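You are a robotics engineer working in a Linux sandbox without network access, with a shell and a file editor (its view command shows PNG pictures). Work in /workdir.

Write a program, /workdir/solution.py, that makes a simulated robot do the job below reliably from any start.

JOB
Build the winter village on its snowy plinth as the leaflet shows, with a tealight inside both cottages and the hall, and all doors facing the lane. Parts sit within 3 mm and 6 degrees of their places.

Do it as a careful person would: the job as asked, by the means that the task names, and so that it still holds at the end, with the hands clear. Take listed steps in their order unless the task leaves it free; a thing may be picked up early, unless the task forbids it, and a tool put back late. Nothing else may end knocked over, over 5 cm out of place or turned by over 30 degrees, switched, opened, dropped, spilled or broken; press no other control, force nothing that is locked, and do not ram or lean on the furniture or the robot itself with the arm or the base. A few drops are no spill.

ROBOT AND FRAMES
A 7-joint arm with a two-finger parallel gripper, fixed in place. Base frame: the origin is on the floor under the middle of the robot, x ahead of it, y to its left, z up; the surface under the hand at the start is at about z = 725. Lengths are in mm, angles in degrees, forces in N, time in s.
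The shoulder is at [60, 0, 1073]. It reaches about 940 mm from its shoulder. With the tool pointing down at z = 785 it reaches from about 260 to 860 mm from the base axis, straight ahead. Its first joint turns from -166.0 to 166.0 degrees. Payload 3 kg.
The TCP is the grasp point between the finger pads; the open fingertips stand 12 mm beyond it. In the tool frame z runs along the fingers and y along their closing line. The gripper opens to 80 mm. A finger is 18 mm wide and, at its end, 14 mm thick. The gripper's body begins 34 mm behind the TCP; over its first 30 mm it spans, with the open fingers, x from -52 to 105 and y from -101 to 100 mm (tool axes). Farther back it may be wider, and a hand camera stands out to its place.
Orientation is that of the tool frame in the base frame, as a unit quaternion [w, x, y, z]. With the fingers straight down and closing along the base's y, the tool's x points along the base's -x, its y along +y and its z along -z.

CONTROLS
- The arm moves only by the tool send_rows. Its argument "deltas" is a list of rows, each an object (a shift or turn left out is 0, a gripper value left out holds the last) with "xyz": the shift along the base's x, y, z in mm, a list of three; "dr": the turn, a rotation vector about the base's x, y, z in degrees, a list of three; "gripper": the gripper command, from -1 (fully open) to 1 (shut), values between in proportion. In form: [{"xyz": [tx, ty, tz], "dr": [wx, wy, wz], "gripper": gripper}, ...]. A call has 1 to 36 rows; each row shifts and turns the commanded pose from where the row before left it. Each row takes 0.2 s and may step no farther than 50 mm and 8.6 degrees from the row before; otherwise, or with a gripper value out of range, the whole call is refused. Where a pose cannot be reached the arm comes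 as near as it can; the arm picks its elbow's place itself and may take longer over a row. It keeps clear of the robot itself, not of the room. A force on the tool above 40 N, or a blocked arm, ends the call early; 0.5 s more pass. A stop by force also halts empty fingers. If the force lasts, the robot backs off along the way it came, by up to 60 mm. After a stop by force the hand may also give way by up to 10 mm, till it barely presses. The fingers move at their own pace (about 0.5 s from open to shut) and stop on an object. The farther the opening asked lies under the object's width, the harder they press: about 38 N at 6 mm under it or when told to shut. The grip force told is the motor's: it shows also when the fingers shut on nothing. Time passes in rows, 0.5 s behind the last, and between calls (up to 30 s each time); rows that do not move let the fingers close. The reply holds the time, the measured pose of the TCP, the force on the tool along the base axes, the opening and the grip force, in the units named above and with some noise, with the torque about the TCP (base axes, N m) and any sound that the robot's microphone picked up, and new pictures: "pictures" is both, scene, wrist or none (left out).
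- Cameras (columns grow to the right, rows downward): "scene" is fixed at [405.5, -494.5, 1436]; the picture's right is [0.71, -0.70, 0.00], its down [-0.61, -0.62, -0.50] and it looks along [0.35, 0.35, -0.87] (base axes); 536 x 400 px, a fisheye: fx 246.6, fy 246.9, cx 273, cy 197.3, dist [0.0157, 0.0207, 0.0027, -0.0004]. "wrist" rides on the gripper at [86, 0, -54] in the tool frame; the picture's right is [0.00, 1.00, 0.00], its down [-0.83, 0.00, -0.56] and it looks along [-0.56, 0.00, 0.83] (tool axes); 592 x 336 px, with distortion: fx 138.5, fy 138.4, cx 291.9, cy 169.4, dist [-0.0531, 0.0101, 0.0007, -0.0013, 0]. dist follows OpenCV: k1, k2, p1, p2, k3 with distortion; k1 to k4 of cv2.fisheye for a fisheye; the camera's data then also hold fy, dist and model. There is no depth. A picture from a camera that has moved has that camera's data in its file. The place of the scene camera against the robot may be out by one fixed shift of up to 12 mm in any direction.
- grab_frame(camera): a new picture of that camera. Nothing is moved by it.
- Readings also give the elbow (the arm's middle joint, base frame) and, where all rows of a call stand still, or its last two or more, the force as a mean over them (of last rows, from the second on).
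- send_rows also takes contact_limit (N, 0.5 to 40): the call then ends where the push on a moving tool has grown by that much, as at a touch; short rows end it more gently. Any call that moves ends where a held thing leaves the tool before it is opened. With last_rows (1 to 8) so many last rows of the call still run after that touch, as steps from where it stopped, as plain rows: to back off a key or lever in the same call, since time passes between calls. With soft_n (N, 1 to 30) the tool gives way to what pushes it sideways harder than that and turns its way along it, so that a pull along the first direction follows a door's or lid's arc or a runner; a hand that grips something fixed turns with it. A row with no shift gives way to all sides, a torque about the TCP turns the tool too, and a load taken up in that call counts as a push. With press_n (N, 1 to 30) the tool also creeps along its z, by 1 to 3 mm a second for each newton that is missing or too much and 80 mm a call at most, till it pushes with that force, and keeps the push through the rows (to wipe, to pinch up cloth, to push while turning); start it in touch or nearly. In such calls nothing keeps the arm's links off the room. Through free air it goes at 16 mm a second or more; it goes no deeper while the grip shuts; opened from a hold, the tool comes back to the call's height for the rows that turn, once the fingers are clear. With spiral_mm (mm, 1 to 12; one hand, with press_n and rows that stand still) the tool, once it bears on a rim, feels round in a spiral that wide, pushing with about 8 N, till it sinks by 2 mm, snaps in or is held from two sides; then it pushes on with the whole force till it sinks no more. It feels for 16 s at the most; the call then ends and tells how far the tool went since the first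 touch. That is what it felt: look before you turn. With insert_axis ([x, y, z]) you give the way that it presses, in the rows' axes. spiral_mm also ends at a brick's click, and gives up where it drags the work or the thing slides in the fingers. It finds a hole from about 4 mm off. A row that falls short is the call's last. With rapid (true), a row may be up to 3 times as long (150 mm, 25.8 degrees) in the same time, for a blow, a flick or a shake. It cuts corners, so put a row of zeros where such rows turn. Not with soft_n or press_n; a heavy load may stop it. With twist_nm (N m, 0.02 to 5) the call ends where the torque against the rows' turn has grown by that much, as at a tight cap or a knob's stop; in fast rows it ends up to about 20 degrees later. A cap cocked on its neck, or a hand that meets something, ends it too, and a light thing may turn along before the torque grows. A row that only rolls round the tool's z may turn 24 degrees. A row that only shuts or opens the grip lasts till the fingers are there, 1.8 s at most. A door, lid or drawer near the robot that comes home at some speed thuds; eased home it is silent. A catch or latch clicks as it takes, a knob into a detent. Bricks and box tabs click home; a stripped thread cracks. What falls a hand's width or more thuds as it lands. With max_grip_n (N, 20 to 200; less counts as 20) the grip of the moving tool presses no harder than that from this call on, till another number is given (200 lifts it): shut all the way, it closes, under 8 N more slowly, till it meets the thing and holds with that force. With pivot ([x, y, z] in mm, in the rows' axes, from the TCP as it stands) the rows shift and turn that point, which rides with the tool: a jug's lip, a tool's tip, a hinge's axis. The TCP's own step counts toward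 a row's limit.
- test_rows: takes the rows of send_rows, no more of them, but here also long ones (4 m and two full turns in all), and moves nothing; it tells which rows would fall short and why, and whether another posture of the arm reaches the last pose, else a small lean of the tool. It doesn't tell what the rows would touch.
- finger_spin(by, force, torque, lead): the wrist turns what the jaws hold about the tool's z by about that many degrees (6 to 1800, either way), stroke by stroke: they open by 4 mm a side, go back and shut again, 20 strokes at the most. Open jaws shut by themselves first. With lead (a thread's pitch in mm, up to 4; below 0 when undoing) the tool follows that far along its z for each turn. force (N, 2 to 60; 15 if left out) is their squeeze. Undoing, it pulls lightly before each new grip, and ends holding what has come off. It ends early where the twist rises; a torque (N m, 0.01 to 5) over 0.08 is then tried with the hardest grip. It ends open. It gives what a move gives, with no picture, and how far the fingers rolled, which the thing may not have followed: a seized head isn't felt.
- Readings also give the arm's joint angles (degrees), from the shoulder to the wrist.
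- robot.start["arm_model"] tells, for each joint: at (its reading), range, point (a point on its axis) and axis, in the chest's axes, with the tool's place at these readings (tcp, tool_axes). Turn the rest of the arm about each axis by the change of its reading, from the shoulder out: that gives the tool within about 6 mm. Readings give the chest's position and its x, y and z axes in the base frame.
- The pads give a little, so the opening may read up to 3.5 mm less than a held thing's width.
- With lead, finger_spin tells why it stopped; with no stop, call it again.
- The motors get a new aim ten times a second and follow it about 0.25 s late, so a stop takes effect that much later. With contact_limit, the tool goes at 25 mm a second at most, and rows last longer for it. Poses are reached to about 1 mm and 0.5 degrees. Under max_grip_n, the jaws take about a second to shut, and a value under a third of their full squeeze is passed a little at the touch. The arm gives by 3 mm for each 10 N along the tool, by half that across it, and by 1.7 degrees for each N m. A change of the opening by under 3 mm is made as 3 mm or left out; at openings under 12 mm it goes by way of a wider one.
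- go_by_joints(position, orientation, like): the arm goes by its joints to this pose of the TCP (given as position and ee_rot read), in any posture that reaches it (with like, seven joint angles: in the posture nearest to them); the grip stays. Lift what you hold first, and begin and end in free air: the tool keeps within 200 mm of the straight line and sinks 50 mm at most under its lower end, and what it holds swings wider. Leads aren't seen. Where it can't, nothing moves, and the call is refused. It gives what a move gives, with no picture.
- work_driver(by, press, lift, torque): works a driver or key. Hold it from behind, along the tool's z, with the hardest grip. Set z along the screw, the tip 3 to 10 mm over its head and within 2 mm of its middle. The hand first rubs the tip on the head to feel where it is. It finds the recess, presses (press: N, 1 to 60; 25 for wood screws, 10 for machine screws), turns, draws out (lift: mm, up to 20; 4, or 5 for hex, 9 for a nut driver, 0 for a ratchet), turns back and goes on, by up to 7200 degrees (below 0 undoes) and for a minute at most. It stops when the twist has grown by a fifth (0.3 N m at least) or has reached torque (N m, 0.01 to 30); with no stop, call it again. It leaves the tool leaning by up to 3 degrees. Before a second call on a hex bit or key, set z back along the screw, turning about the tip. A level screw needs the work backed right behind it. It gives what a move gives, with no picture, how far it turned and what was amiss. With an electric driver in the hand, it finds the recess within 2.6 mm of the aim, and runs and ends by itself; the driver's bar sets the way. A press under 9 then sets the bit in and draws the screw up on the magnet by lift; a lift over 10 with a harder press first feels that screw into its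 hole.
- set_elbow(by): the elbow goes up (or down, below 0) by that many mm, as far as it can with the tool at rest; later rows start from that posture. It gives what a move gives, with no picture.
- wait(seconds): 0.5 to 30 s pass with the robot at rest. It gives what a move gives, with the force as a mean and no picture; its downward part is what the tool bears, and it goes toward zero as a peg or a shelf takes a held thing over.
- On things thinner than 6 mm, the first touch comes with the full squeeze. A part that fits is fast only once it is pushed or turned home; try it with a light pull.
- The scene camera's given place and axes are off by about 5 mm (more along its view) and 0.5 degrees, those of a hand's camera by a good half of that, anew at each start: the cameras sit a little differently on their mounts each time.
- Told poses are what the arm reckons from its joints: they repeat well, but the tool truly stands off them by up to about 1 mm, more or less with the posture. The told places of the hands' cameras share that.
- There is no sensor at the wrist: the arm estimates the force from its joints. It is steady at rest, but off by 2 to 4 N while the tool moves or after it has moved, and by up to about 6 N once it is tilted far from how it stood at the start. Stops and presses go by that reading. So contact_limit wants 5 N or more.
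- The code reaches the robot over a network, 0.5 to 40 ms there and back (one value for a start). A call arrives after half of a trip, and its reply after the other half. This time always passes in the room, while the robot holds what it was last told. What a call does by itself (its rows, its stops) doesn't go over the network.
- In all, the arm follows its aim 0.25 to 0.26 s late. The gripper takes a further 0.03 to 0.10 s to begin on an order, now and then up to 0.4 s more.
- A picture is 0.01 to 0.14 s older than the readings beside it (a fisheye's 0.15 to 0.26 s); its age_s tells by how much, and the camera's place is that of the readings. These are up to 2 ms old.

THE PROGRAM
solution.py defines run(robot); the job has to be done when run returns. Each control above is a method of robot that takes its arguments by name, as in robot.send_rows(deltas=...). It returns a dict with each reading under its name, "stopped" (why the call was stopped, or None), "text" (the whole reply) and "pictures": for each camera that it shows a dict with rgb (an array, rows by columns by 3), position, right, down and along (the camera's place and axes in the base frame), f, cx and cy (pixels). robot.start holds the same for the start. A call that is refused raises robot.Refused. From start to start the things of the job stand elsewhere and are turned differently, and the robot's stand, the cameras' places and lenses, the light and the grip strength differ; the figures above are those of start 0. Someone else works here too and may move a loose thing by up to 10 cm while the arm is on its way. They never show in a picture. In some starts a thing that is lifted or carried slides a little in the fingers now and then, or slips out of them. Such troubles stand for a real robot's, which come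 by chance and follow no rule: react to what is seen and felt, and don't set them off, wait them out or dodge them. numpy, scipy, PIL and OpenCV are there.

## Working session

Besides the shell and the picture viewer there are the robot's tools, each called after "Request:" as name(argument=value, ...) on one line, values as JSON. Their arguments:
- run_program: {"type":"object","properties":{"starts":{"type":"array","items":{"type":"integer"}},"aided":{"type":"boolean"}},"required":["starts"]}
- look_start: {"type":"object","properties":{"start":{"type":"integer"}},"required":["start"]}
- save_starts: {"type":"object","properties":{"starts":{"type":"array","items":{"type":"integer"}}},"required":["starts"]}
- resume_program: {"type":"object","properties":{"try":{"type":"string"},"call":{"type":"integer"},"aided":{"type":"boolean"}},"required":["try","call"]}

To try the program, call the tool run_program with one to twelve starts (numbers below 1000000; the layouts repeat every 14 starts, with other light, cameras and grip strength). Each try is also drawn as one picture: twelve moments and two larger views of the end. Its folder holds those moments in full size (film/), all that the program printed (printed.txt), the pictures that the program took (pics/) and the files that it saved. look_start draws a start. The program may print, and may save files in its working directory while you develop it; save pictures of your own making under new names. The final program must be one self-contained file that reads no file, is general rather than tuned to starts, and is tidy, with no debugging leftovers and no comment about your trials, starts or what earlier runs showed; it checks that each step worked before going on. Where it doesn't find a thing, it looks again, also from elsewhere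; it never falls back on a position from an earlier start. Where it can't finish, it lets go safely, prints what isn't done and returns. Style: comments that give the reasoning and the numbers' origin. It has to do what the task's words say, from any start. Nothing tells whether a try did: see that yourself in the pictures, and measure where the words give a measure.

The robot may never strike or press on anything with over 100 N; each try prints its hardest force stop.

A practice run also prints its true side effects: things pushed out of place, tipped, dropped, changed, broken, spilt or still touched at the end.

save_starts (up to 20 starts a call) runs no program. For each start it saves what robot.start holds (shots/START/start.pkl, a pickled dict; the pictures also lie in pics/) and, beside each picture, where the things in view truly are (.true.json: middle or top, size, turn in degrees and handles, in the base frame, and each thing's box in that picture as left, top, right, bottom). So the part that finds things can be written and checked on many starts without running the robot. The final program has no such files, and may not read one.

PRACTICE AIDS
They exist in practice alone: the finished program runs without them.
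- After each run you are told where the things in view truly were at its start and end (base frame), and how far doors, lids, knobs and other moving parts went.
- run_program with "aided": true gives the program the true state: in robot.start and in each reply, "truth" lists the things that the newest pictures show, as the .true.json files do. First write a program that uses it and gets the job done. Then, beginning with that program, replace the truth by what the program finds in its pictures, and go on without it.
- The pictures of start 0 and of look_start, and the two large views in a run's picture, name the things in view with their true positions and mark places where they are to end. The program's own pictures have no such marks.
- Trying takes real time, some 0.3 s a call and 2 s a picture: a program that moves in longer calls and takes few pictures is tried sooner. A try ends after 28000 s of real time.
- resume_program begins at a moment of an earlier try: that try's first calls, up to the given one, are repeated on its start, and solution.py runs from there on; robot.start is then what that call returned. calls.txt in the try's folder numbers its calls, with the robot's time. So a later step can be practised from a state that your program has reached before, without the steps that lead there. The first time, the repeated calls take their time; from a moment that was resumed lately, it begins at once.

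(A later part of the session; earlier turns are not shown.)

Request:
run_program(starts=[98,99,100,101,102,103,104], aided=false)

```text
start 98: the program ran to its end; ended at 983 s after 557 calls; force stops 0; side effects: none; picture: runs/039_start98/film.png
truly, at the start (base frame, mm): snowy plinth middle [424.0, 363.0, 736.0], turned -46.0 degrees; battery tealight middle [512.0, 522.0, 743.0], turned 78.0 degrees; red cottage middle [731.0, 59.0, 756.0], turned -147.0 degrees; short snowy roof middle [865.0, 290.0, 754.0], turned -41.0 degrees; battery tealight middle [438.0, 546.0, 743.0], turned 130.0 degrees; cream church hall middle [171.0, 390.0, 756.0], turned 136.0 degrees; long snowy roof middle [219.0, 645.0, 755.0], turned -60.0 degrees; battery tealight middle [758.0, 297.0, 743.0], turned 134.0 degrees; blue cottage middle [327.0, 680.0, 756.0], turned 59.0 degrees; short snowy roof middle [608.0, 21.0, 754.0], turned 131.0 degrees; cream church tower middle [-12.0, 661.0, 769.0], turned -57.0 degrees; brown belfry middle [181.0, 533.0, 744.0], turned 1.0 degrees; teal spire middle [43.0, 601.0, 756.0], turned -3.0 degrees; green wooden fir middle [641.0, 174.0, 762.0], turned 132.0 degrees; green wooden fir middle [701.0, -56.0, 762.0], turned 30.0 degrees; green wooden fir middle [873.0, 72.0, 762.0], turned -102.0 degrees
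truly, at the end (base frame, mm): snowy plinth middle [424.0, 363.0, 736.0], turned -46.0 degrees; red cottage middle [339.0, 510.0, 771.0], turned -46.0 degrees; short snowy roof middle [568.0, 270.0, 824.0], turned -46.0 degrees; cream church hall middle [484.0, 373.0, 771.0], turned -46.0 degrees; long snowy roof middle [484.0, 373.0, 825.0], turned -46.0 degrees; blue cottage middle [568.0, 270.0, 771.0], turned -46.0 degrees; short snowy roof middle [338.0, 509.0, 824.0], turned 134.0 degrees; cream church tower middle [417.0, 443.0, 784.0], turned -46.0 degrees; brown belfry middle [417.0, 443.0, 840.0], turned 44.0 degrees; teal spire middle [417.0, 443.0, 884.0], turned -46.0 degrees; green wooden fir middle [484.0, 272.0, 777.0], turned 71.0 degrees; green wooden fir middle [247.0, 456.0, 777.0], turned -1.0 degrees; green wooden fir middle [508.0, 187.0, 777.0], turned -133.0 degrees; black lamp post middle [296.0, 405.0, 777.0], turned -14.0 degrees; black lamp post middle [427.0, 261.0, 777.0], turned -67.0 degrees; brown picket fence middle [356.0, 345.0, 759.0], turned -46.0 degrees
Setback: parts have been moved.
Seeking the short roof.

start 99: the program ran to its end; ended at 929 s after 569 calls; force stops 0; side effects: none; picture: runs/039_start99/film.png
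truly, at the start (base frame, mm): snowy plinth middle [458.0, 354.0, 736.0], turned -45.0 degrees; battery tealight middle [424.0, 603.0, 743.0], turned 20.0 degrees; red cottage middle [640.0, 95.0, 756.0], turned -89.0 degrees; short snowy roof middle [760.0, 190.0, 754.0], turned 46.0 degrees; battery tealight middle [573.0, 464.0, 743.0], turned -76.0 degrees; cream church hall middle [49.0, 570.0, 756.0], turned 5.0 degrees; long snowy roof middle [185.0, 530.0, 755.0], turned 42.0 degrees; battery tealight middle [620.0, 406.0, 743.0], turned -138.0 degrees; blue cottage middle [288.0, 654.0, 756.0], turned -26.0 degrees; short snowy roof middle [677.0, -58.0, 754.0], turned 179.0 degrees; cream church tower middle [210.0, 787.0, 769.0], turned -53.0 degrees; brown belfry middle [444.0, 676.0, 744.0], turned -115.0 degrees; teal spire middle [414.0, 773.0, 756.0], turned -116.0 degrees; green wooden fir middle [402.0, 176.0, 762.0], turned 179.0 degrees; green wooden fir middle [496.0, 65.0, 762.0], turned 94.0 degrees; green wooden fir middle [585.0, -13.0, 762.0], turned -16.0 degrees
truly, at the end (base frame, mm): snowy plinth middle [458.0, 354.0, 736.0], turned -45.0 degrees; red cottage middle [369.0, 498.0, 771.0], turned -45.0 degrees; short snowy roof middle [604.0, 264.0, 824.0], turned -45.0 degrees; cream church hall middle [518.0, 365.0, 771.0], turned -45.0 degrees; long snowy roof middle [518.0, 366.0, 825.0], turned 135.0 degrees; blue cottage middle [605.0, 264.0, 771.0], turned -45.0 degrees; short snowy roof middle [370.0, 498.0, 824.0], turned 135.0 degrees; cream church tower middle [449.0, 434.0, 784.0], turned -45.0 degrees; brown belfry middle [449.0, 434.0, 840.0], turned -45.0 degrees; teal spire middle [449.0, 434.0, 884.0], turned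 45.0 degrees; green wooden fir middle [520.0, 263.0, 777.0], turned 133.0 degrees; green wooden fir middle [545.0, 180.0, 777.0], turned 139.0 degrees; green wooden fir middle [279.0, 444.0, 777.0], turned -46.0 degrees; black lamp post middle [463.0, 253.0, 777.0], turned -70.0 degrees; black lamp post middle [331.0, 393.0, 777.0], turned 77.0 degrees; brown picket fence middle [389.0, 335.0, 759.0], turned -45.0 degrees
Setback: parts have been moved.
Seeking the red cottage.

start 100: the program ran to its end; ended at 1858 s after 933 calls; force stops 0; side effects: none; picture: runs/039_start100/film.png
truly, at the start (base frame, mm): snowy plinth middle [392.0, -93.0, 736.0], turned 97.0 degrees; battery tealight middle [662.0, 41.0, 743.0], turned -67.0 degrees; red cottage middle [371.0, -421.0, 756.0], turned 96.0 degrees; short snowy roof middle [587.0, -627.0, 754.0], turned 124.0 degrees; battery tealight middle [618.0, -71.0, 743.0], turned 142.0 degrees; cream church hall middle [383.0, 416.0, 756.0], turned 144.0 degrees; long snowy roof middle [413.0, 281.0, 755.0], turned -26.0 degrees; battery tealight middle [661.0, -231.0, 743.0], turned 43.0 degrees; blue cottage middle [584.0, 152.0, 756.0], turned -20.0 degrees; short snowy roof middle [670.0, -442.0, 754.0], turned 91.0 degrees; cream church tower middle [576.0, 373.0, 769.0], turned -59.0 degrees; brown belfry middle [296.0, 218.0, 744.0], turned 158.0 degrees; teal spire middle [531.0, 265.0, 756.0], turned 60.0 degrees; green wooden fir middle [543.0, -393.0, 762.0], turned -76.0 degrees; green wooden fir middle [454.0, -512.0, 762.0], turned -179.0 degrees; green wooden fir middle [564.0, -169.0, 762.0], turned 60.0 degrees
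truly, at the end (base frame, mm): snowy plinth middle [392.0, -93.0, 736.0], turned 97.0 degrees; red cottage middle [372.0, -262.0, 771.0], turned 97.0 degrees; short snowy roof middle [332.0, 68.0, 824.0], turned 97.0 degrees; cream church hall middle [338.0, -65.0, 771.0], turned 97.0 degrees; long snowy roof middle [337.0, -65.0, 825.0], turned -83.0 degrees; blue cottage middle [332.0, 68.0, 771.0], turned 97.0 degrees; short snowy roof middle [373.0, -262.0, 824.0], turned 98.0 degrees; cream church tower middle [76.0, -180.0, 90.0], turned 85.0 degrees; brown belfry middle [363.0, -416.0, 744.0], turned 50.0 degrees; teal spire middle [531.0, 265.0, 756.0], turned 60.0 degrees; green wooden fir middle [399.0, 17.0, 777.0], turned -84.0 degrees; green wooden fir middle [430.0, 98.0, 777.0], turned 158.0 degrees; green wooden fir middle [477.0, -273.0, 777.0], turned 142.0 degrees; black lamp post middle [467.0, -203.0, 777.0], turned -116.0 degrees; black lamp post middle [450.0, -10.0, 777.0], turned 156.0 degrees; brown picket fence middle [458.0, -120.0, 760.0], turned 97.0 degrees
Setback: it has turned in the fingers.
Seeking the belfry.
Setback: it did not stay in its seat.
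Seeking the tower.
Seeking the belfry.
Seeking the belfry.
Setback: it slipped in the fingers.
Seeking the long roof.
Setback: it is not to be seen.
Setback: it is not to be seen.
Setback: it is not to be seen.
Setback: it is not to be seen.
Setback: it is not to be seen.
Setback: it is not to be seen.
Setback: it is not to be seen.
Setback: it is not to be seen.
Setback: it is not to be seen.
Setback: it is not to be seen.
Setback: it is not to be seen.
Setback: it is not to be seen.
Not done: tower (it is not to be seen).
Not done: belfry (it did not stay in its seat).
Not done: spire (what it stands on is missing).

start 101: the program ran to its end; ended at 965 s after 565 calls; force stops 0; side effects: none; picture: runs/039_start101/film.png
truly, at the start (base frame, mm): snowy plinth middle [391.0, -161.0, 736.0], turned 87.0 degrees; battery tealight middle [629.0, -43.0, 743.0], turned 17.0 degrees; red cottage middle [643.0, -633.0, 756.0], turned -21.0 degrees; short snowy roof middle [337.0, -564.0, 754.0], turned -26.0 degrees; battery tealight middle [583.0, -124.0, 743.0], turned 174.0 degrees; cream church hall middle [312.0, 224.0, 756.0], turned 31.0 degrees; long snowy roof middle [478.0, 163.0, 755.0], turned -61.0 degrees; battery tealight middle [587.0, -342.0, 743.0], turned -122.0 degrees; blue cottage middle [679.0, 286.0, 756.0], turned 82.0 degrees; short snowy roof middle [414.0, -675.0, 754.0], turned 89.0 degrees; cream church tower middle [316.0, 351.0, 769.0], turned 3.0 degrees; brown belfry middle [610.0, 59.0, 744.0], turned -127.0 degrees; teal spire middle [567.0, 338.0, 756.0], turned -14.0 degrees; green wooden fir middle [641.0, -439.0, 762.0], turned -22.0 degrees; green wooden fir middle [594.0, -536.0, 762.0],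 turned -91.0 degrees; green wooden fir middle [718.0, -541.0, 762.0], turned 167.0 degrees
truly, at the end (base frame, mm): snowy plinth middle [391.0, -161.0, 736.0], turned 87.0 degrees; red cottage middle [344.0, -325.0, 771.0], turned 87.0 degrees; short snowy roof middle [359.0, 8.0, 824.0], turned -93.0 degrees; cream church hall middle [343.0, -125.0, 771.0], turned 87.0 degrees; long snowy roof middle [342.0, -125.0, 825.0], turned 87.0 degrees; blue cottage middle [359.0, 8.0, 771.0], turned 87.0 degrees; short snowy roof middle [343.0, -325.0, 824.0], turned 87.0 degrees; cream church tower middle [338.0, -222.0, 784.0], turned 87.0 degrees; brown belfry middle [338.0, -221.0, 840.0], turned 177.0 degrees; teal spire middle [337.0, -221.0, 884.0], turned -93.0 degrees; green wooden fir middle [416.0, -54.0, 777.0], turned -54.0 degrees; green wooden fir middle [444.0, -354.0, 777.0], turned 12.0 degrees; green wooden fir middle [462.0, 21.0, 777.0], turned -1.0 degrees; black lamp post middle [462.0, -89.0, 777.0], turned -126.0 degrees; black lamp post middle [447.0, -282.0, 777.0], turned -15.0 degrees; brown picket fence middle [452.0, -199.0, 759.0], turned 88.0 degrees

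start 102: the program ran to its end; ended at 994 s after 621 calls; force stops 0; side effects: none; picture: runs/039_start102/film.png
truly, at the start (base frame, mm): snowy plinth middle [511.0, -100.0, 736.0], turned -90.0 degrees; battery tealight middle [688.0, -105.0, 743.0], turned 36.0 degrees; red cottage middle [528.0, -398.0, 756.0], turned -58.0 degrees; short snowy roof middle [739.0, -398.0, 754.0], turned 158.0 degrees; battery tealight middle [670.0, -31.0, 743.0], turned 10.0 degrees; cream church hall middle [353.0, 286.0, 756.0], turned -82.0 degrees; long snowy roof middle [757.0, 248.0, 755.0], turned 60.0 degrees; battery tealight middle [664.0, -261.0, 743.0], turned 118.0 degrees; blue cottage middle [675.0, 69.0, 756.0], turned -180.0 degrees; short snowy roof middle [368.0, -510.0, 754.0], turned 138.0 degrees; cream church tower middle [359.0, 1.0, 769.0], turned -119.0 degrees; brown belfry middle [530.0, 270.0, 744.0], turned 4.0 degrees; teal spire middle [485.0, 333.0, 756.0], turned 92.0 degrees; green wooden fir middle [431.0, -380.0, 762.0], turned 24.0 degrees; green wooden fir middle [639.0, -452.0, 762.0], turned 144.0 degrees; green wooden fir middle [557.0, -502.0, 762.0], turned -150.0 degrees
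truly, at the end (base frame, mm): snowy plinth middle [511.0, -100.0, 736.0], turned -90.0 degrees; red cottage middle [550.0, 65.0, 771.0], turned -90.0 degrees; short snowy roof middle [551.0, 64.0, 824.0], turned 90.0 degrees; cream church hall middle [561.0, -134.0, 771.0], turned -90.0 degrees; long snowy roof middle [561.0, -133.0, 825.0], turned 90.0 degrees; blue cottage middle [551.0, -268.0, 771.0], turned -90.0 degrees; short snowy roof middle [551.0, -268.0, 824.0], turned 90.0 degrees; cream church tower middle [561.0, -39.0, 784.0], turned -90.0 degrees; brown belfry middle [561.0, -39.0, 840.0], turned -90.0 degrees; teal spire middle [561.0, -39.0, 884.0], turned 90.0 degrees; green wooden fir middle [491.0, -208.0, 777.0], turned 9.0 degrees; green wooden fir middle [449.0, -284.0, 777.0], turned -155.0 degrees; green wooden fir middle [450.0, 90.0, 777.0], turned -179.0 degrees; black lamp post middle [449.0, 18.0, 777.0], turned -128.0 degrees; black lamp post middle [443.0, -175.0, 777.0], turned -168.0 degrees; brown picket fence middle [449.0, -65.0, 759.0], turned 90.0 degrees
Setback: it slipped in the fingers.
Seeking the tealight.
Setback: it slipped in the fingers.
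Seeking the short roof.
Setback: it slipped in the fingers.
Seeking the tower.

start 103: the program ran to its end; ended at 914 s after 513 calls; force stops 0; side effects: none; picture: runs/039_start103/film.png
truly, at the start (base frame, mm): snowy plinth middle [503.0, 291.0, 736.0], turned -45.0 degrees; battery tealight middle [657.0, 383.0, 743.0], turned 135.0 degrees; red cottage middle [790.0, -142.0, 756.0], turned -145.0 degrees; short snowy roof middle [742.0, 65.0, 754.0], turned 102.0 degrees; battery tealight middle [781.0, 255.0, 743.0], turned -50.0 degrees; cream church hall middle [192.0, 396.0, 756.0], turned 107.0 degrees; long snowy roof middle [285.0, 503.0, 755.0], turned 76.0 degrees; battery tealight middle [727.0, 305.0, 743.0], turned 11.0 degrees; blue cottage middle [313.0, 676.0, 756.0], turned -163.0 degrees; short snowy roof middle [656.0, -89.0, 754.0], turned -90.0 degrees; cream church tower middle [223.0, 736.0, 769.0], turned 48.0 degrees; brown belfry middle [158.0, 549.0, 744.0], turned 176.0 degrees; teal spire middle [245.0, 628.0, 756.0], turned 43.0 degrees; green wooden fir middle [921.0, 181.0, 762.0], turned 52.0 degrees; green wooden fir middle [848.0, -26.0, 762.0], turned 39.0 degrees; green wooden fir middle [904.0, 43.0, 762.0], turned -58.0 degrees
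truly, at the end (base frame, mm): snowy plinth middle [503.0, 291.0, 736.0], turned -45.0 degrees; red cottage middle [414.0, 435.0, 771.0], turned -45.0 degrees; short snowy roof middle [651.0, 201.0, 824.0], turned 135.0 degrees; cream church hall middle [562.0, 302.0, 771.0], turned -45.0 degrees; long snowy roof middle [562.0, 303.0, 825.0], turned 135.0 degrees; blue cottage middle [651.0, 200.0, 771.0], turned -45.0 degrees; short snowy roof middle [413.0, 435.0, 824.0], turned -45.0 degrees; cream church tower middle [494.0, 371.0, 784.0], turned -45.0 degrees; brown belfry middle [495.0, 371.0, 840.0], turned 135.0 degrees; teal spire middle [495.0, 371.0, 884.0], turned -45.0 degrees; green wooden fir middle [590.0, 117.0, 777.0], turned 112.0 degrees; green wooden fir middle [325.0, 381.0, 777.0], turned 9.0 degrees; green wooden fir middle [565.0, 201.0, 777.0], turned -42.0 degrees; black lamp post middle [507.0, 189.0, 777.0], turned -27.0 degrees; black lamp post middle [375.0, 330.0, 777.0], turned -19.0 degrees; brown picket fence middle [434.0, 271.0, 759.0], turned -46.0 degrees

start 104: the program ran to its end; ended at 957 s after 565 calls; force stops 0; side effects: none; picture: runs/039_start104/film.png
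truly, at the start (base frame, mm): snowy plinth middle [461.0, 309.0, 736.0], turned -51.0 degrees; battery tealight middle [553.0, 446.0, 743.0], turned -27.0 degrees; red cottage middle [823.0, -33.0, 756.0], turned -77.0 degrees; short snowy roof middle [698.0, 132.0, 754.0], turned 129.0 degrees; battery tealight middle [662.0, 424.0, 743.0], turned -139.0 degrees; cream church hall middle [129.0, 471.0, 756.0], turned -155.0 degrees; long snowy roof middle [254.0, 553.0, 755.0], turned -42.0 degrees; battery tealight middle [889.0, 139.0, 743.0], turned 70.0 degrees; blue cottage middle [299.0, 694.0, 756.0], turned -82.0 degrees; short snowy roof middle [678.0, -95.0, 754.0], turned -142.0 degrees; cream church tower middle [155.0, 623.0, 769.0], turned -178.0 degrees; brown belfry middle [280.0, 798.0, 744.0], turned 50.0 degrees; teal spire middle [335.0, 591.0, 756.0], turned 155.0 degrees; green wooden fir middle [781.0, 170.0, 762.0], turned 160.0 degrees; green wooden fir middle [602.0, 57.0, 762.0], turned 74.0 degrees; green wooden fir middle [730.0, -10.0, 762.0], turned 54.0 degrees
truly, at the end (base frame, mm): snowy plinth middle [461.0, 309.0, 736.0], turned -51.0 degrees; red cottage middle [387.0, 462.0, 771.0], turned -51.0 degrees; short snowy roof middle [387.0, 462.0, 824.0], turned 129.0 degrees; cream church hall middle [521.0, 315.0, 771.0], turned -51.0 degrees; long snowy roof middle [521.0, 315.0, 825.0], turned -51.0 degrees; blue cottage middle [598.0, 204.0, 771.0], turned -51.0 degrees; short snowy roof middle [599.0, 205.0, 824.0], turned -51.0 degrees; cream church tower middle [461.0, 389.0, 784.0], turned -52.0 degrees; brown belfry middle [461.0, 389.0, 840.0], turned 38.0 degrees; teal spire middle [461.0, 389.0, 884.0],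 turned 38.0 degrees; green wooden fir middle [514.0, 213.0, 777.0], turned 124.0 degrees; green wooden fir middle [529.0, 127.0, 777.0], turned 128.0 degrees; green wooden fir middle [292.0, 417.0, 777.0], turned 18.0 degrees; black lamp post middle [456.0, 207.0, 777.0], turned -126.0 degrees; black lamp post middle [338.0, 362.0, 777.0], turned 26.0 degrees; brown picket fence middle [390.0, 297.0, 759.0], turned 129.0 degrees
Setback: a pose is out of reach.
Seeking the spire.
```

```bash
cd /workdir; ls; ls runs/039_start100 runs/039_start100/film | head -50; cat runs/039_start100/printed.txt; wc -l runs/039_start100/calls.txt
```

```text
bundle.py
chk.py
col.pkl
d1.py
d2.py
debug.txt
dev.py
dims.py
doors.pkl
ev.py
exp_head.py
faces.py
h1.py
kin.py
lf.py
lib.py
lights.py
log.pkl
mk.py
mont.py
mounts.pkl
o0.txt
o1.txt
o2.txt
pics
runs
shots
sideview.py
solution.py
solution_clean_036.py
src
src_v1
src_v2
src_v3
src_v4
src_v5
src_v6
src_v7
start0
state.pkl
sub.py
t1.py
t10.py
t11.py
t12.py
t13.py
t14.py
t15.py
t16.py
t17.py
t18.py
t19.py
t2.py
t20.py
t21.py
t22.py
t23.py
t24.py
t25.py
t26.py
t27.py
t28.py
t3.py
t30.py
t31.py
t32.py
t33.py
t34.py
t35.py
t36.py
t37.py
t38.py
t39.py
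t4.py
t40.py
t41.py
t42.py
t43.py
t44.py
t45.py
t46.py
t47.py
t48.py
t49.py
t5.py
t50.py
t51.py
t52.py
t53.py
t54.py
t55.py
t56.py
t57.py
t58.py
t59.py
t6.py
t60.py
t61.py
t62.py
t63.py
t64.py
t65.py
t66.py
t7.py
t8.py
t9.py
v
x_debug.py
x_drop.py
x_elbow.py
x_grip.py
x_near.py
x_over.py
x_resume.py
x_stat.py
x_survey.py
x_tmp.py
runs/039_start100:
calls.txt
film
film.png
pics
printed.txt
solution.py

runs/039_start100/film:
00_0s.png
01_63s.png
02_98s.png
03_179s.png
04_277s.png
05_389s.png
06_599s.png
07_820s.png
08_1025s.png
09_1314s.png
10_1534s.png
11_1858s.png
Setback: it has turned in the fingers.
Seeking the belfry.
Setback: it did not stay in its seat.
Seeking the tower.
Seeking the belfry.
Seeking the belfry.
Setback: it slipped in the fingers.
Seeking the long roof.
Setback: it is not to be seen.
Setback: it is not to be seen.
Setback: it is not to be seen.
Setback: it is not to be seen.
Setback: it is not to be seen.
Setback: it is not to be seen.
Setback: it is not to be seen.
Setback: it is not to be seen.
Setback: it is not to be seen.
Setback: it is not to be seen.
Setback: it is not to be seen.
Setback: it is not to be seen.
Not done: tower (it is not to be seen).
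Not done: belfry (it did not stay in its seat).
Not done: spire (what it stands on is missing).
933 runs/039_start100/calls.txt
```

View /workdir/runs/039_start100/film.png

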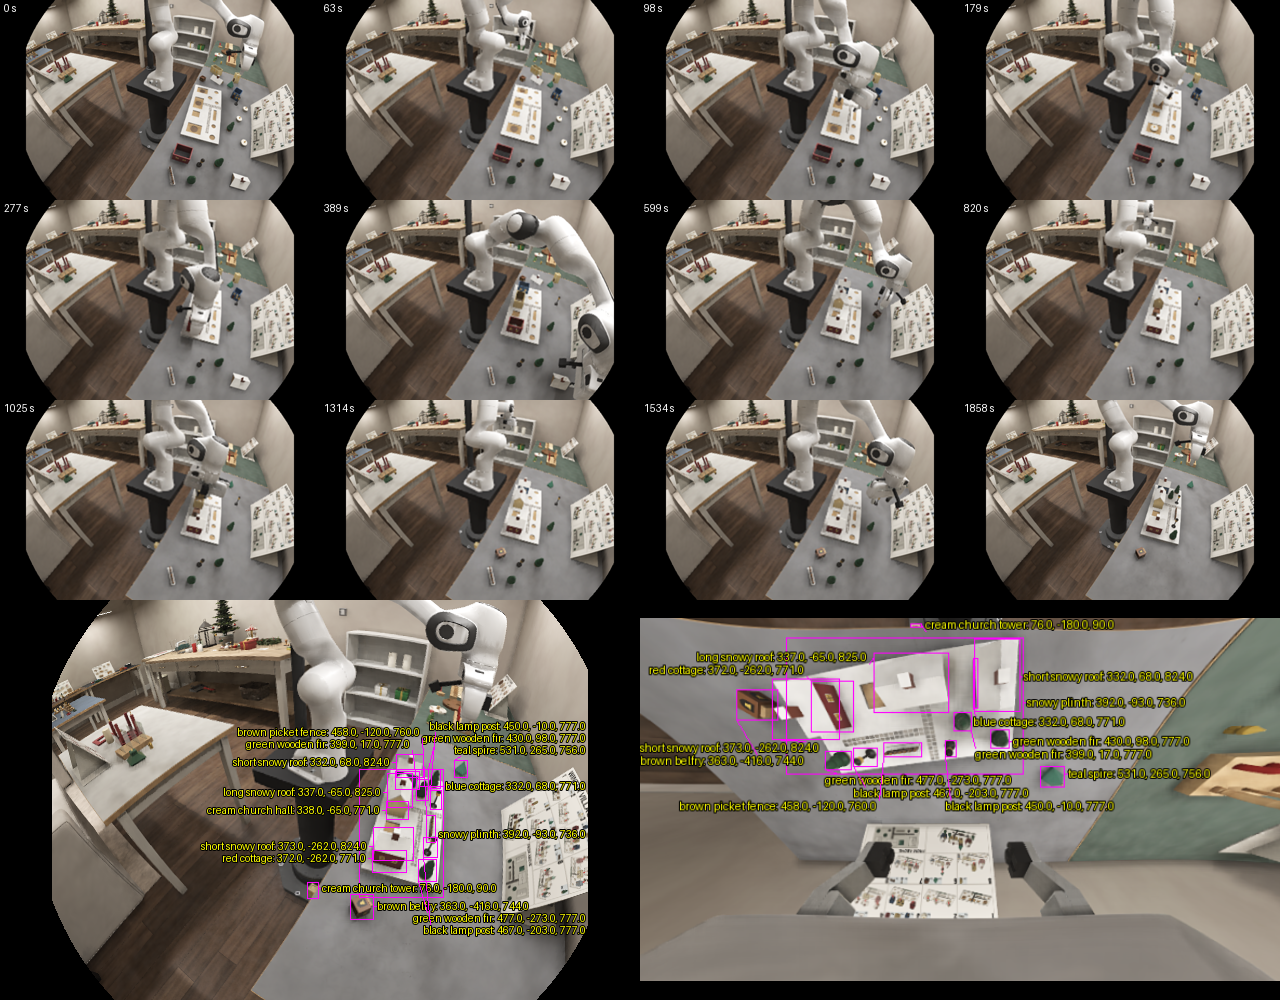

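```bash
cd /workdir; ls runs/039_start100/pics | wc -l; ls runs/039_start100/pics | head -5; head -5 runs/039_start100/calls.txt | cut -c1-300; cat src/80_job.py
```

```text
484
000_scene.json
000_scene.png
000_wrist.json
000_wrist.png
003_wrist.json
1 0.9 s send_rows
2 4.0 s go_by_joints
3 4.7 s send_rows
4 6.3 s go_by_joints
5 7.1 s send_rows


# ------------------------------------------------------------------------------------- the job

GOES = 14               # at each step; standing a fallen part up may take three of them
ELBOW_ROOM = 160.0      # things farther off than this are not in the hand's way
SEATED = 2.0            # a part that stops higher than this over its seat stands on the rim


class Builder:
    """Takes the leaflet's steps one by one, and puts right what goes wrong."""

    def __init__(self, robot):
        self.arm = Arm(robot)
        self.scene = Scene(self.arm)
        self.failed = []        # poses of the tool in which a grip came to nothing
        self.buried = None      # a part for whose sake others are being taken away

    def withdraw(self, part, gap):
        """Opens the fingers and takes the hand off a part, up to where it is clear of all loose ones."""
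        self.arm.open(gap)
        out = entry_to(self.arm.aim, part)
        self.arm.send(self.arm.rows_along([out, out, self.scene.hover(out, part)], pace=30))

    def aim_at(self, part, plan, **margins):
        """The tool's pose for a grip, lifted a little if the part has turned out to lie lower than planned."""
        for lift in range(4):
            tool = raised(part.pose @ plan.grip, lift)
            if self.scene.planner.room(tool, self.arm.gap, self.scene.others(part), **margins):
                return tool
        raise Setback('the hand has less room than it seemed')

    def pick(self, part, plan):
        arm, scene = self.arm, self.scene
        if not scene.travel(scene.hover(entry_to(part.pose @ plan.grip, part), part)):
            self.failed.append(part.pose @ plan.grip)
            raise Setback('there is no way to it')
        arm.open(opening(plan.width))
        above = scene.look()
        scene.review([above])
        if scene.lost:
            raise Setback('parts have been moved')
        # One view tells the place of a part that stands on the mat; a fallen one needs those before it too.
        views = [above] if stands(part) else scene.sightings[part][-5:]
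        fit(part, views, freedom(part, 3, 3), scene.things)
        tool = self.aim_at(part, plan)
        entry = entry_to(tool, part)
        try:
            # Fast through what the look has shown to be free, then by feel.
            arm.move(scene.hover(entry, part), raised(entry, max(part.top + 27 - entry[2, 3], 0)))
            arm.move(raised(entry, arm.aim[2, 3] - entry[2, 3]), entry, tool, contact_limit=TOUCH)
            beside = arm.look()
            # The tool's true height is off the told one by a millimetre or so.
            spread = np.maximum(freedom(part, 2, 2), (0, 0, 1, 0, 0, 0))
            edges = fit(Thing(part.kind, part.pose), [beside], spread, scene.others(part), (4, 3, 2, 1.3))
            if edges < 0.25 and in_sight(beside, part, scene.things) > 0.15:
                raise Setback('it is not between the fingers')
            # The two heights together tell the part's distance from its offset.
            fit(part, views + [beside], spread, scene.things)
            # The hand is there already, so half of the usual margin will do.
            arm.move(self.aim_at(part, plan, margins=(0.7, 2)), pace=5)
            arm.shut(plan.width)
        except Setback:
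            self.failed.append(tool)
            self.withdraw(part, opening(plan.width))
            scene.lose(part)
            raise
        # The pads have centred the part between them and turned it to lie along them.
        pose = invert(plan.grip)
        pose[[0, 2], 3] = (invert(arm.pose) @ part.pose)[[0, 2], 3]
        part.pose = arm.pose @ pose
        scene.remove(part)
        scene.hold = Hold(part, arm.look(), plan.width)

    def bring(self, pose, height):
        """Carries the held part to so high over a pose, and looks how it sits in the fingers there."""
        if not self.scene.travel(raised(pose @ invert(self.scene.hold.pose), height + self.scene.hold.part.kind.sag)):
            raise Setback('there is no way to carry it')
        view = self.arm.look()
        self.scene.hold.follow(view)
        return view

    def set_down(self, pose):
        """Puts the held part on the mat."""
        scene, hold = self.scene, self.scene.hold
        self.bring(pose, scene.level - Thing(hold.shape, pose).bottom + HEADROOM + 5)
        self.arm.lower(raised(pose @ invert(hold.pose), -8))
        scene.hold, hold.part.pose = None, pose
        self.withdraw(hold.part, opening(hold.width))
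        scene.add(hold.part)
        # What was let go of at a slant has yet to be seen at rest.
        if stands(hold.part) and hold.is_known:
            scene.review([scene.look()])
        else:
            scene.lose(hold.part)

    def set_aside(self, part, choices, suits=lambda pose: True):
        """Takes a part by one of the grips in choices to a free spot, in a pose that suits; tells whether it could."""
        scene = self.scene
        plan = scene.planner.plan_aside(part, choices, scene.things, self.failed, suits,
                                        [thing for thing in scene.village_before(part.kind) if thing is not part])
        if plan:
            self.pick(part, plan)
            self.set_down(plan.turn)
        return bool(plan)

    def push(self, part):
        """Pushes a part into the open, where it may come to lie better; tells whether it could."""
        arm, scene = self.arm, self.scene
        poses = scene.planner.plan_push(part, scene.things)
        if not poses or not scene.travel(scene.hover(poses[0], part)):
            return False
        arm.open(0)
        scene.lose(part)
        if arm.send(arm.rows_along(poses[:1]), contact_limit=TOUCH):
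            arm.lower(poses[1])
        back = nudge(arm.aim, 3 * unit(poses[0][:3, 3] - poses[1][:3, 3]))
        arm.move(back, back, scene.hover(back, part), pace=20)
        return True

    def insert(self, step, turn):
        """Lowers the held part into its seat; tells whether it went home."""
        arm, scene, hold = self.arm, self.scene, self.scene.hold

        def aim(view):
            correction = scene.register([view], [hold.part])
            return correction @ scene.seat(step) @ turn @ invert(hold.pose)

        goal = scene.seat(step) @ turn
        # Walls have to come down over their tealight's flame.
        clear = max([step.kind.depth] + [thing.top - goal[2, 3] for thing in scene.built.values() if not step.on
                                         and thing.kind is TEALIGHT and thing.distance_to(goal[:3, 3]) < 5])
        tool = aim(self.bring(goal, clear + HEADROOM))
        arm.move(raised(tool, clear + 8), pace=10)
        arm.move(raised(tool, step.kind.depth + 3), contact_limit=TOUCH)
        view = arm.look()
        hold.follow(view)
        tool = aim(view)
        arm.move(raised(tool, step.kind.depth + 3), pace=3)
        arm.lower(raised(tool, -4))
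        if arm.pose[2, 3] - tool[2, 3] > step.kind.depth + SEATED:
            raise Setback('something is in the way of its seat')
        # A part that only grazes the rim slips in under a push. Feeling round may drag the plinth, so it comes last.
        for feeling in ({}, {'spiral_mm': 3}):
            if arm.pose[2, 3] - tool[2, 3] > SEATED:
                arm.send([{}] * 8, press_n=10, insert_axis=[0, 0, -1], **feeling)
        return arm.pose[2, 3] - tool[2, 3] <= SEATED

    def place(self, step, turn):
        scene, hold = self.scene, self.scene.hold
        if not (self.insert(step, turn) or self.insert(step, turn)):
            raise Setback('it does not go into its seat')
        part, scene.hold = hold.part, None
        part.pose = scene.seat(step) @ turn
        scene.built[step.name] = part
        self.withdraw(part, release(hold.width))
        view = scene.look()
        correction = scene.register([view])
        scene.review([view])
        if part in scene.lost:
            raise Setback('it did not stay in its seat')
        # Where it has come to stand within its play matters for what goes on top.
        seen = Thing(part.kind, correction @ part.pose)
        fit(seen, [view], upright(part.kind, 1, 1), scene.others(part))
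        part.pose = invert(correction) @ seen.pose

    def shift(self, part, suits=lambda pose: True):
        """Stands a part up or puts it elsewhere, or else takes one thing out of the hand's way to it.

        That may be a built part: the fingers are too short to reach down beside a house.
        """
        scene = self.scene
        righting, shifting = righting_grips(part, scene.table), shifting_grips(part, scene.table)
        if self.set_aside(part, righting) or self.set_aside(part, shifting, suits):
            self.buried = None
            return True
        grip, blockers = scene.planner.least_blocked(part, righting + shifting, scene.things)
        for blocker in blockers:
            top, self.buried = scene.stack(blocker)[0], part
            if self.set_aside(top, shifting_grips(top, scene.table),
                              lambda pose: part.distance_to(pose[:3, 3]) > ELBOW_ROOM
                              and not scene.planner.obstructs(Thing(top.kind, pose), part, grip)):
                return True
        self.buried = None
        # A push may topple what stands, so it is risked only where no grip is to be had by any other means.
        return not (grip and stands(part)) and self.push(part)

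    def make_way(self, step, part):
        """Where no grip serves for a step: moves the part, or else a loose one that is near it or its seat."""
        scene, seat = self.scene, self.scene.seat(step)

        def suits(pose):
            moved = Thing(part.kind, pose)
            if tilt_of(pose) > FALLEN:
                return scene.planner.plan_aside(moved, righting_grips(moved, scene.table), scene.others(part))
            return scene.planner.plan(moved, seat, scene.others(part))

        def distance(pose):
            return min(part.distance_to(pose[:3, 3]), np.linalg.norm(pose[:2, 3] - seat[:2, 3]))

        near = sorted((other for other in scene.loose if other is not part and distance(other.pose) < ELBOW_ROOM),
                      key=lambda other: distance(other.pose))
        if not (self.shift(part, suits) or any(self.shift(other, lambda pose: distance(pose) > ELBOW_ROOM)
                                               for other in near)):
            scene.lose(part)
            raise Setback('the hand has no room or reach to take it')

    def go_at(self, step):
        """Takes a step, or else does one thing that it waits for."""
        scene, seat = self.scene, self.scene.seat(step)
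        # A part that lies on the plinth or has fallen is used before it gets in the way.
        parts = [part for part in scene.loose if part.kind is step.kind]
        parts = sorted((part for part in parts if not stands(part) or part.bottom > scene.level + 5),
                       key=lambda part: part.distance_to(seat[:3, 3]))[:1] or parts
        in_seat = [other for other in scene.loose if other not in parts and other.gap_to(Thing(step.kind, seat), 3) < 3]
        if in_seat:
            if not self.shift(in_seat[0]):
                scene.lose(in_seat[0])
                raise Setback(f'the {in_seat[0].kind.name} lies in its seat')
        elif not parts:
            if not scene.search_table(Thing(step.kind, seat)):
                raise Setback('it is not to be seen')
        elif step.kind.front and not FALLEN < tilt_of(parts[0].pose) < 180 - FALLEN and not scene.find_door(parts[0]):
            self.make_way(step, parts[0])
        elif sits_in(parts[0], seat):
            scene.remove(parts[0])
            scene.built[step.name] = parts[0]
        elif plans := [(plan, part) for part in parts if tilt_of(part.pose) <= FALLEN
                       and (plan := scene.planner.plan(part, seat, scene.things, self.failed))]:
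            plan, part = max(plans, key=lambda entry: entry[0].merit)
            self.pick(part, plan)
            self.place(step, plan.turn)
        else:
            self.make_way(step, parts[0])

    def free_hand(self):
        """After a setback: puts down what is still held, so that it can be taken afresh."""
        arm, scene, hold = self.arm, self.scene, self.scene.hold
        if hold and arm.grasp:
            hold.doubt()
            part = Thing(hold.part.kind, arm.aim @ hold.pose)
            rest = frame() if tilt_of(part.pose) < FALLEN else on_the_mat(part.kind, part.pose)
            grip = Grip(0, hold.width, [invert(hold.pose)], rest)
            for pose in itertools.islice(scene.planner.rests(part.kind, grip, arm.aim, scene.things), 3):
                with contextlib.suppress(Setback):
                    if arm.grasp:
                        self.set_down(pose)
        if scene.hold:
            hold.part.pose, scene.hold = arm.pose @ hold.pose, None
            scene.lose(hold.part)
            if arm.grasp:
                # With no way to a free spot, it is at least not dropped.
                arm.grasp = None
                arm.lower(raised(arm.aim, scene.level - hold.part.bottom))
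            self.withdraw(hold.part, opening(hold.width))

    def inspect(self):
        """Looks the village over from both ends; tells whether all that was built is still in its place."""
        scene = self.scene
        self.arm.open(FULL_GAP)
        ends = carry(scene.plinth.pose, [(-130, -20, 0), (130, -20, 0)])
        views = [view for end in ends for view in scene.look_round(end, (-110, 0, 110))]
        scene.register(views)
        scene.review(views)
        scene.check_seats(views)
        return not scene.lost

    def build(self):
        """Returns what is not done, each with the reason."""
        scene, goes, reasons = self.scene, collections.Counter(), {}
        for turn in SWEEP_TURNS:
            try:
                scene.survey(turn)
                break
            except Setback as setback:
                reasons = {step.name: str(setback) for step in STEPS}
        else:
            return reasons
        while goes[None] < GOES:
            task = None
            try:
                self.free_hand()
                scene.search()
                due = [step for step in scene.open_steps() if goes[step.name] < GOES]
                if self.buried in scene.loose and goes[self.buried] < GOES:
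                    task = self.buried
                    self.shift(task)
                elif due and (shut_in := [part for part in scene.shut_in_by(due[0]) if goes[part] < 3]):
                    task = shut_in[0]
                    self.shift(task)
                elif due:
                    task = due[0].name
                    self.go_at(due[0])
                elif self.inspect():
                    break
            except Setback as setback:
                reasons[task] = str(setback)
                print(f'Setback: {setback}.')
            scene.planner.whim = 0.06 * goes[task] * (task not in scene.built)
            goes[task] += 1
        with contextlib.suppress(Setback):
            self.free_hand()
            scene.rise()
        return {step.name: reasons.get(step.name, reasons.get(None, 'what it stands on is missing'))
                for step in STEPS if step.name not in scene.built}


def sits_in(part, seat):
    """Whether a part is in its seat as closely as pictures can tell."""
    step, period = step_between(seat, part.pose), 360 if part.kind.front else part.kind.period
    return np.linalg.norm(step[:3]) < 2.5 and tilt_of(part.pose) < 4 and (
        not period or abs((step[5] + period / 2) % period - period / 2) < 4)


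def run(robot):
    undone = Builder(robot).build()
    for name, reason in undone.items():
        print(f'Not done: {name} ({reason}).')
```

```bash
cd /workdir; awk '$2>385 && $2<560' runs/039_start100/calls.txt | tr '\n' ';' | cut -c1-5000; echo; ls runs/039_start100/pics/*.png | sed 's/.*\///' | tr '\n' ' ' | cut -c1-3000; cat runs/039_start100/pics/003_wrist.json
```

```text
222 385.1 s send_rows;223 388.6 s send_rows;224 389.7 s go_by_joints;225 390.7 s go_by_joints;226 391.5 s send_rows;227 392.4 s send_rows;228 393.1 s send_rows;229 394.4 s send_rows;230 396.8 s send_rows;231 397.6 s send_rows;232 398.4 s send_rows;233 399.3 s send_rows;234 400.1 s send_rows;235 404.1 s send_rows;236 407.1 s send_rows;237 407.8 s send_rows;238 408.6 s send_rows;239 410.0 s send_rows;240 410.7 s send_rows;241 411.5 s send_rows;242 412.7 s send_rows;243 414.6 s send_rows;244 415.5 s send_rows;245 416.9 s send_rows;246 417.6 s send_rows;247 422.8 s send_rows;248 425.7 s send_rows;249 426.8 s go_by_joints;250 427.8 s go_by_joints;251 428.6 s send_rows;252 429.5 s send_rows;253 430.3 s send_rows;254 431.3 s send_rows;255 433.7 s send_rows;256 434.5 s send_rows;257 435.3 s send_rows;258 436.2 s send_rows;259 437.0 s send_rows;260 443.1 s send_rows;261 446.7 s send_rows;262 447.4 s send_rows;263 448.2 s send_rows;264 449.7 s send_rows;265 450.5 s send_rows;266 451.2 s send_rows;267 452.5 s send_rows;268 454.3 s send_rows;269 455.3 s send_rows;270 456.6 s send_rows;271 457.4 s send_rows;272 464.3 s send_rows;273 465.4 s go_by_joints;274 466.5 s go_by_joints;275 469.6 s send_rows;276 470.4 s send_rows;277 471.1 s send_rows;278 471.9 s send_rows;279 473.0 s send_rows;280 475.1 s send_rows;281 475.9 s send_rows;282 476.7 s send_rows;283 477.6 s send_rows;284 478.4 s send_rows;285 486.0 s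 send_rows;286 489.2 s send_rows;287 493.5 s send_rows;288 494.7 s go_by_joints;289 495.8 s go_by_joints;290 496.8 s go_by_joints;291 497.6 s send_rows;292 498.3 s send_rows;293 499.8 s send_rows;294 500.5 s send_rows;295 501.3 s send_rows;296 502.4 s send_rows;297 504.2 s send_rows;298 505.5 s send_rows;299 506.8 s send_rows;300 507.6 s send_rows;301 512.6 s send_rows;302 516.1 s send_rows;303 516.9 s send_rows;304 517.8 s send_rows;305 518.6 s send_rows;306 520.4 s send_rows;307 522.9 s send_rows;308 523.7 s send_rows;309 524.5 s send_rows;310 525.9 s send_rows;311 526.7 s send_rows;312 534.1 s send_rows;313 537.1 s send_rows;314 540.0 s send_rows;315 540.8 s send_rows;316 541.5 s send_rows;317 542.9 s send_rows;318 543.6 s send_rows;319 544.4 s send_rows;320 545.7 s send_rows;321 547.6 s send_rows;322 548.6 s send_rows;323 549.9 s send_rows;324 550.6 s send_rows;325 553.8 s send_rows;326 556.2 s send_rows;327 557.4 s go_by_joints;328 558.4 s go_by_joints;329 559.5 s go_by_joints;

000_scene.png 000_wrist.png 003_wrist.png 006_wrist.png 008_wrist.png 011_wrist.png 013_wrist.png 016_wrist.png 019_wrist.png 021_wrist.png 024_wrist.png 026_wrist.png 029_wrist.png 031_wrist.png 042_wrist.png 051_wrist.png 055_wrist.png 061_wrist.png 065_wrist.png 073_wrist.png 077_wrist.png 081_wrist.png 086_wrist.png 089_wrist.png 095_wrist.png 100_wrist.png 103_wrist.png 107_wrist.png 111_wrist.png 115_wrist.png 120_wrist.png 129_wrist.png 132_wrist.png 135_wrist.png 140_wrist.png 143_wrist.png 149_wrist.png 155_wrist.png 162_wrist.png 166_wrist.png 173_wrist.png 177_wrist.png 180_wrist.png 183_wrist.png 187_wrist.png 192_wrist.png 201_wrist.png 206_wrist.png 210_wrist.png 213_wrist.png 221_wrist.png 224_wrist.png 229_wrist.png 235_wrist.png 238_wrist.png 241_wrist.png 248_wrist.png 251_wrist.png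 256_wrist.png 264_wrist.png 267_wrist.png 270_wrist.png 274_wrist.png 278_wrist.png 283_wrist.png 290_wrist.png 294_wrist.png 297_wrist.png 301_wrist.png 304_wrist.png 310_wrist.png 317_wrist.png 320_wrist.png 323_wrist.png 332_wrist.png 335_wrist.png 340_wrist.png 346_wrist.png 349_wrist.png 352_wrist.png 358_wrist.png 361_wrist.png 366_wrist.png 374_wrist.png 377_wrist.png 380_wrist.png 385_wrist.png 388_wrist.png 399_wrist.png 402_wrist.png 407_wrist.png 410_wrist.png 416_wrist.png 419_wrist.png 422_wrist.png 425_wrist.png 428_wrist.png 433_wrist.png 439_wrist.png 442_wrist.png 445_wrist.png 451_wrist.png 456_wrist.png 459_wrist.png 464_wrist.png 467_wrist.png 472_wrist.png 474_wrist.png 476_wrist.png 478_wrist.png 480_wrist.png 482_wrist.png 484_wrist.png 486_wrist.png 488_wrist.png 490_wrist.png 492_wrist.png 494_wrist.png 506_wrist.png 509_wrist.png 514_wrist.png 517_wrist.png 521_wrist.png 524_wrist.png 527_wrist.png 532_wrist.png 538_wrist.png 541_wrist.png 546_wrist.png 549_wrist.png 557_wrist.png 560_wrist.png 563_wrist.png 569_wrist.png 573_wrist.png 581_wrist.png 584_wrist.png 587_wrist.png 590_wrist.png 599_wrist.png 602_wrist.png 605_wrist.png 610_wrist.png 619_wrist.png 622_wrist.png 625_wrist.png 633_wrist.png 636_wrist.png 639_wrist.png 644_wrist.png 652_wrist.png 655_wrist.png 658_wrist.png 664_wrist.png 667_wrist.png 672_wrist.png 676_wrist.png 679_wrist.png 684_wrist.png 687_wrist.png 692_wrist.png 694_wrist.png 696_wrist.png 698_wrist.png 700_wrist.png 702_wrist.png 704_wrist.png 706_wrist.png 708_wrist.png 710_wrist.png 712_wrist.png 714_wrist.png 726_wrist.png 731_wrist.png 734_wrist.png 739_wrist.png 742_wrist.png 745_wrist.png 750_wrist.png 754_wrist.png 759_wrist.png 765_wrist.png 768_wrist.png 773_wrist.png 777_wrist.png 780_wrist.png 782_wrist.png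 784_wrist.png 786_wrist.png 788_wrist.png 790_wrist.png 792_wrist.png 794_wrist.png 796_wrist.png 798_wrist.png 800_wrist.png 813_wrist.png 816_wrist.png 821_wrist.png 824_wrist.png 829_wrist.png 832_wrist.png 835_wrist.png 844_wrist.png 848_wrist.png 853_wrist.png 857_wrist.png 860_wrist.png 863_wrist.png 866_wrist.png 869_wrist.png 874_wrist.png 878_wrist.png 881_wrist.png 884_
{"position": [13.7, 439.6, 1104.2], "right": [-0.0898, 0.9959, 0.0006], "down": [0.822, 0.0738, 0.5647], "along": [0.5623, 0.0512, -0.8254], "f": 138.5, "cx": 291.9, "cy": 169.4, "fy": 138.4, "dist": [-0.0531, 0.0101, 0.0007, -0.0013, 0], "model": "radial", "age_s": 0.13}
```

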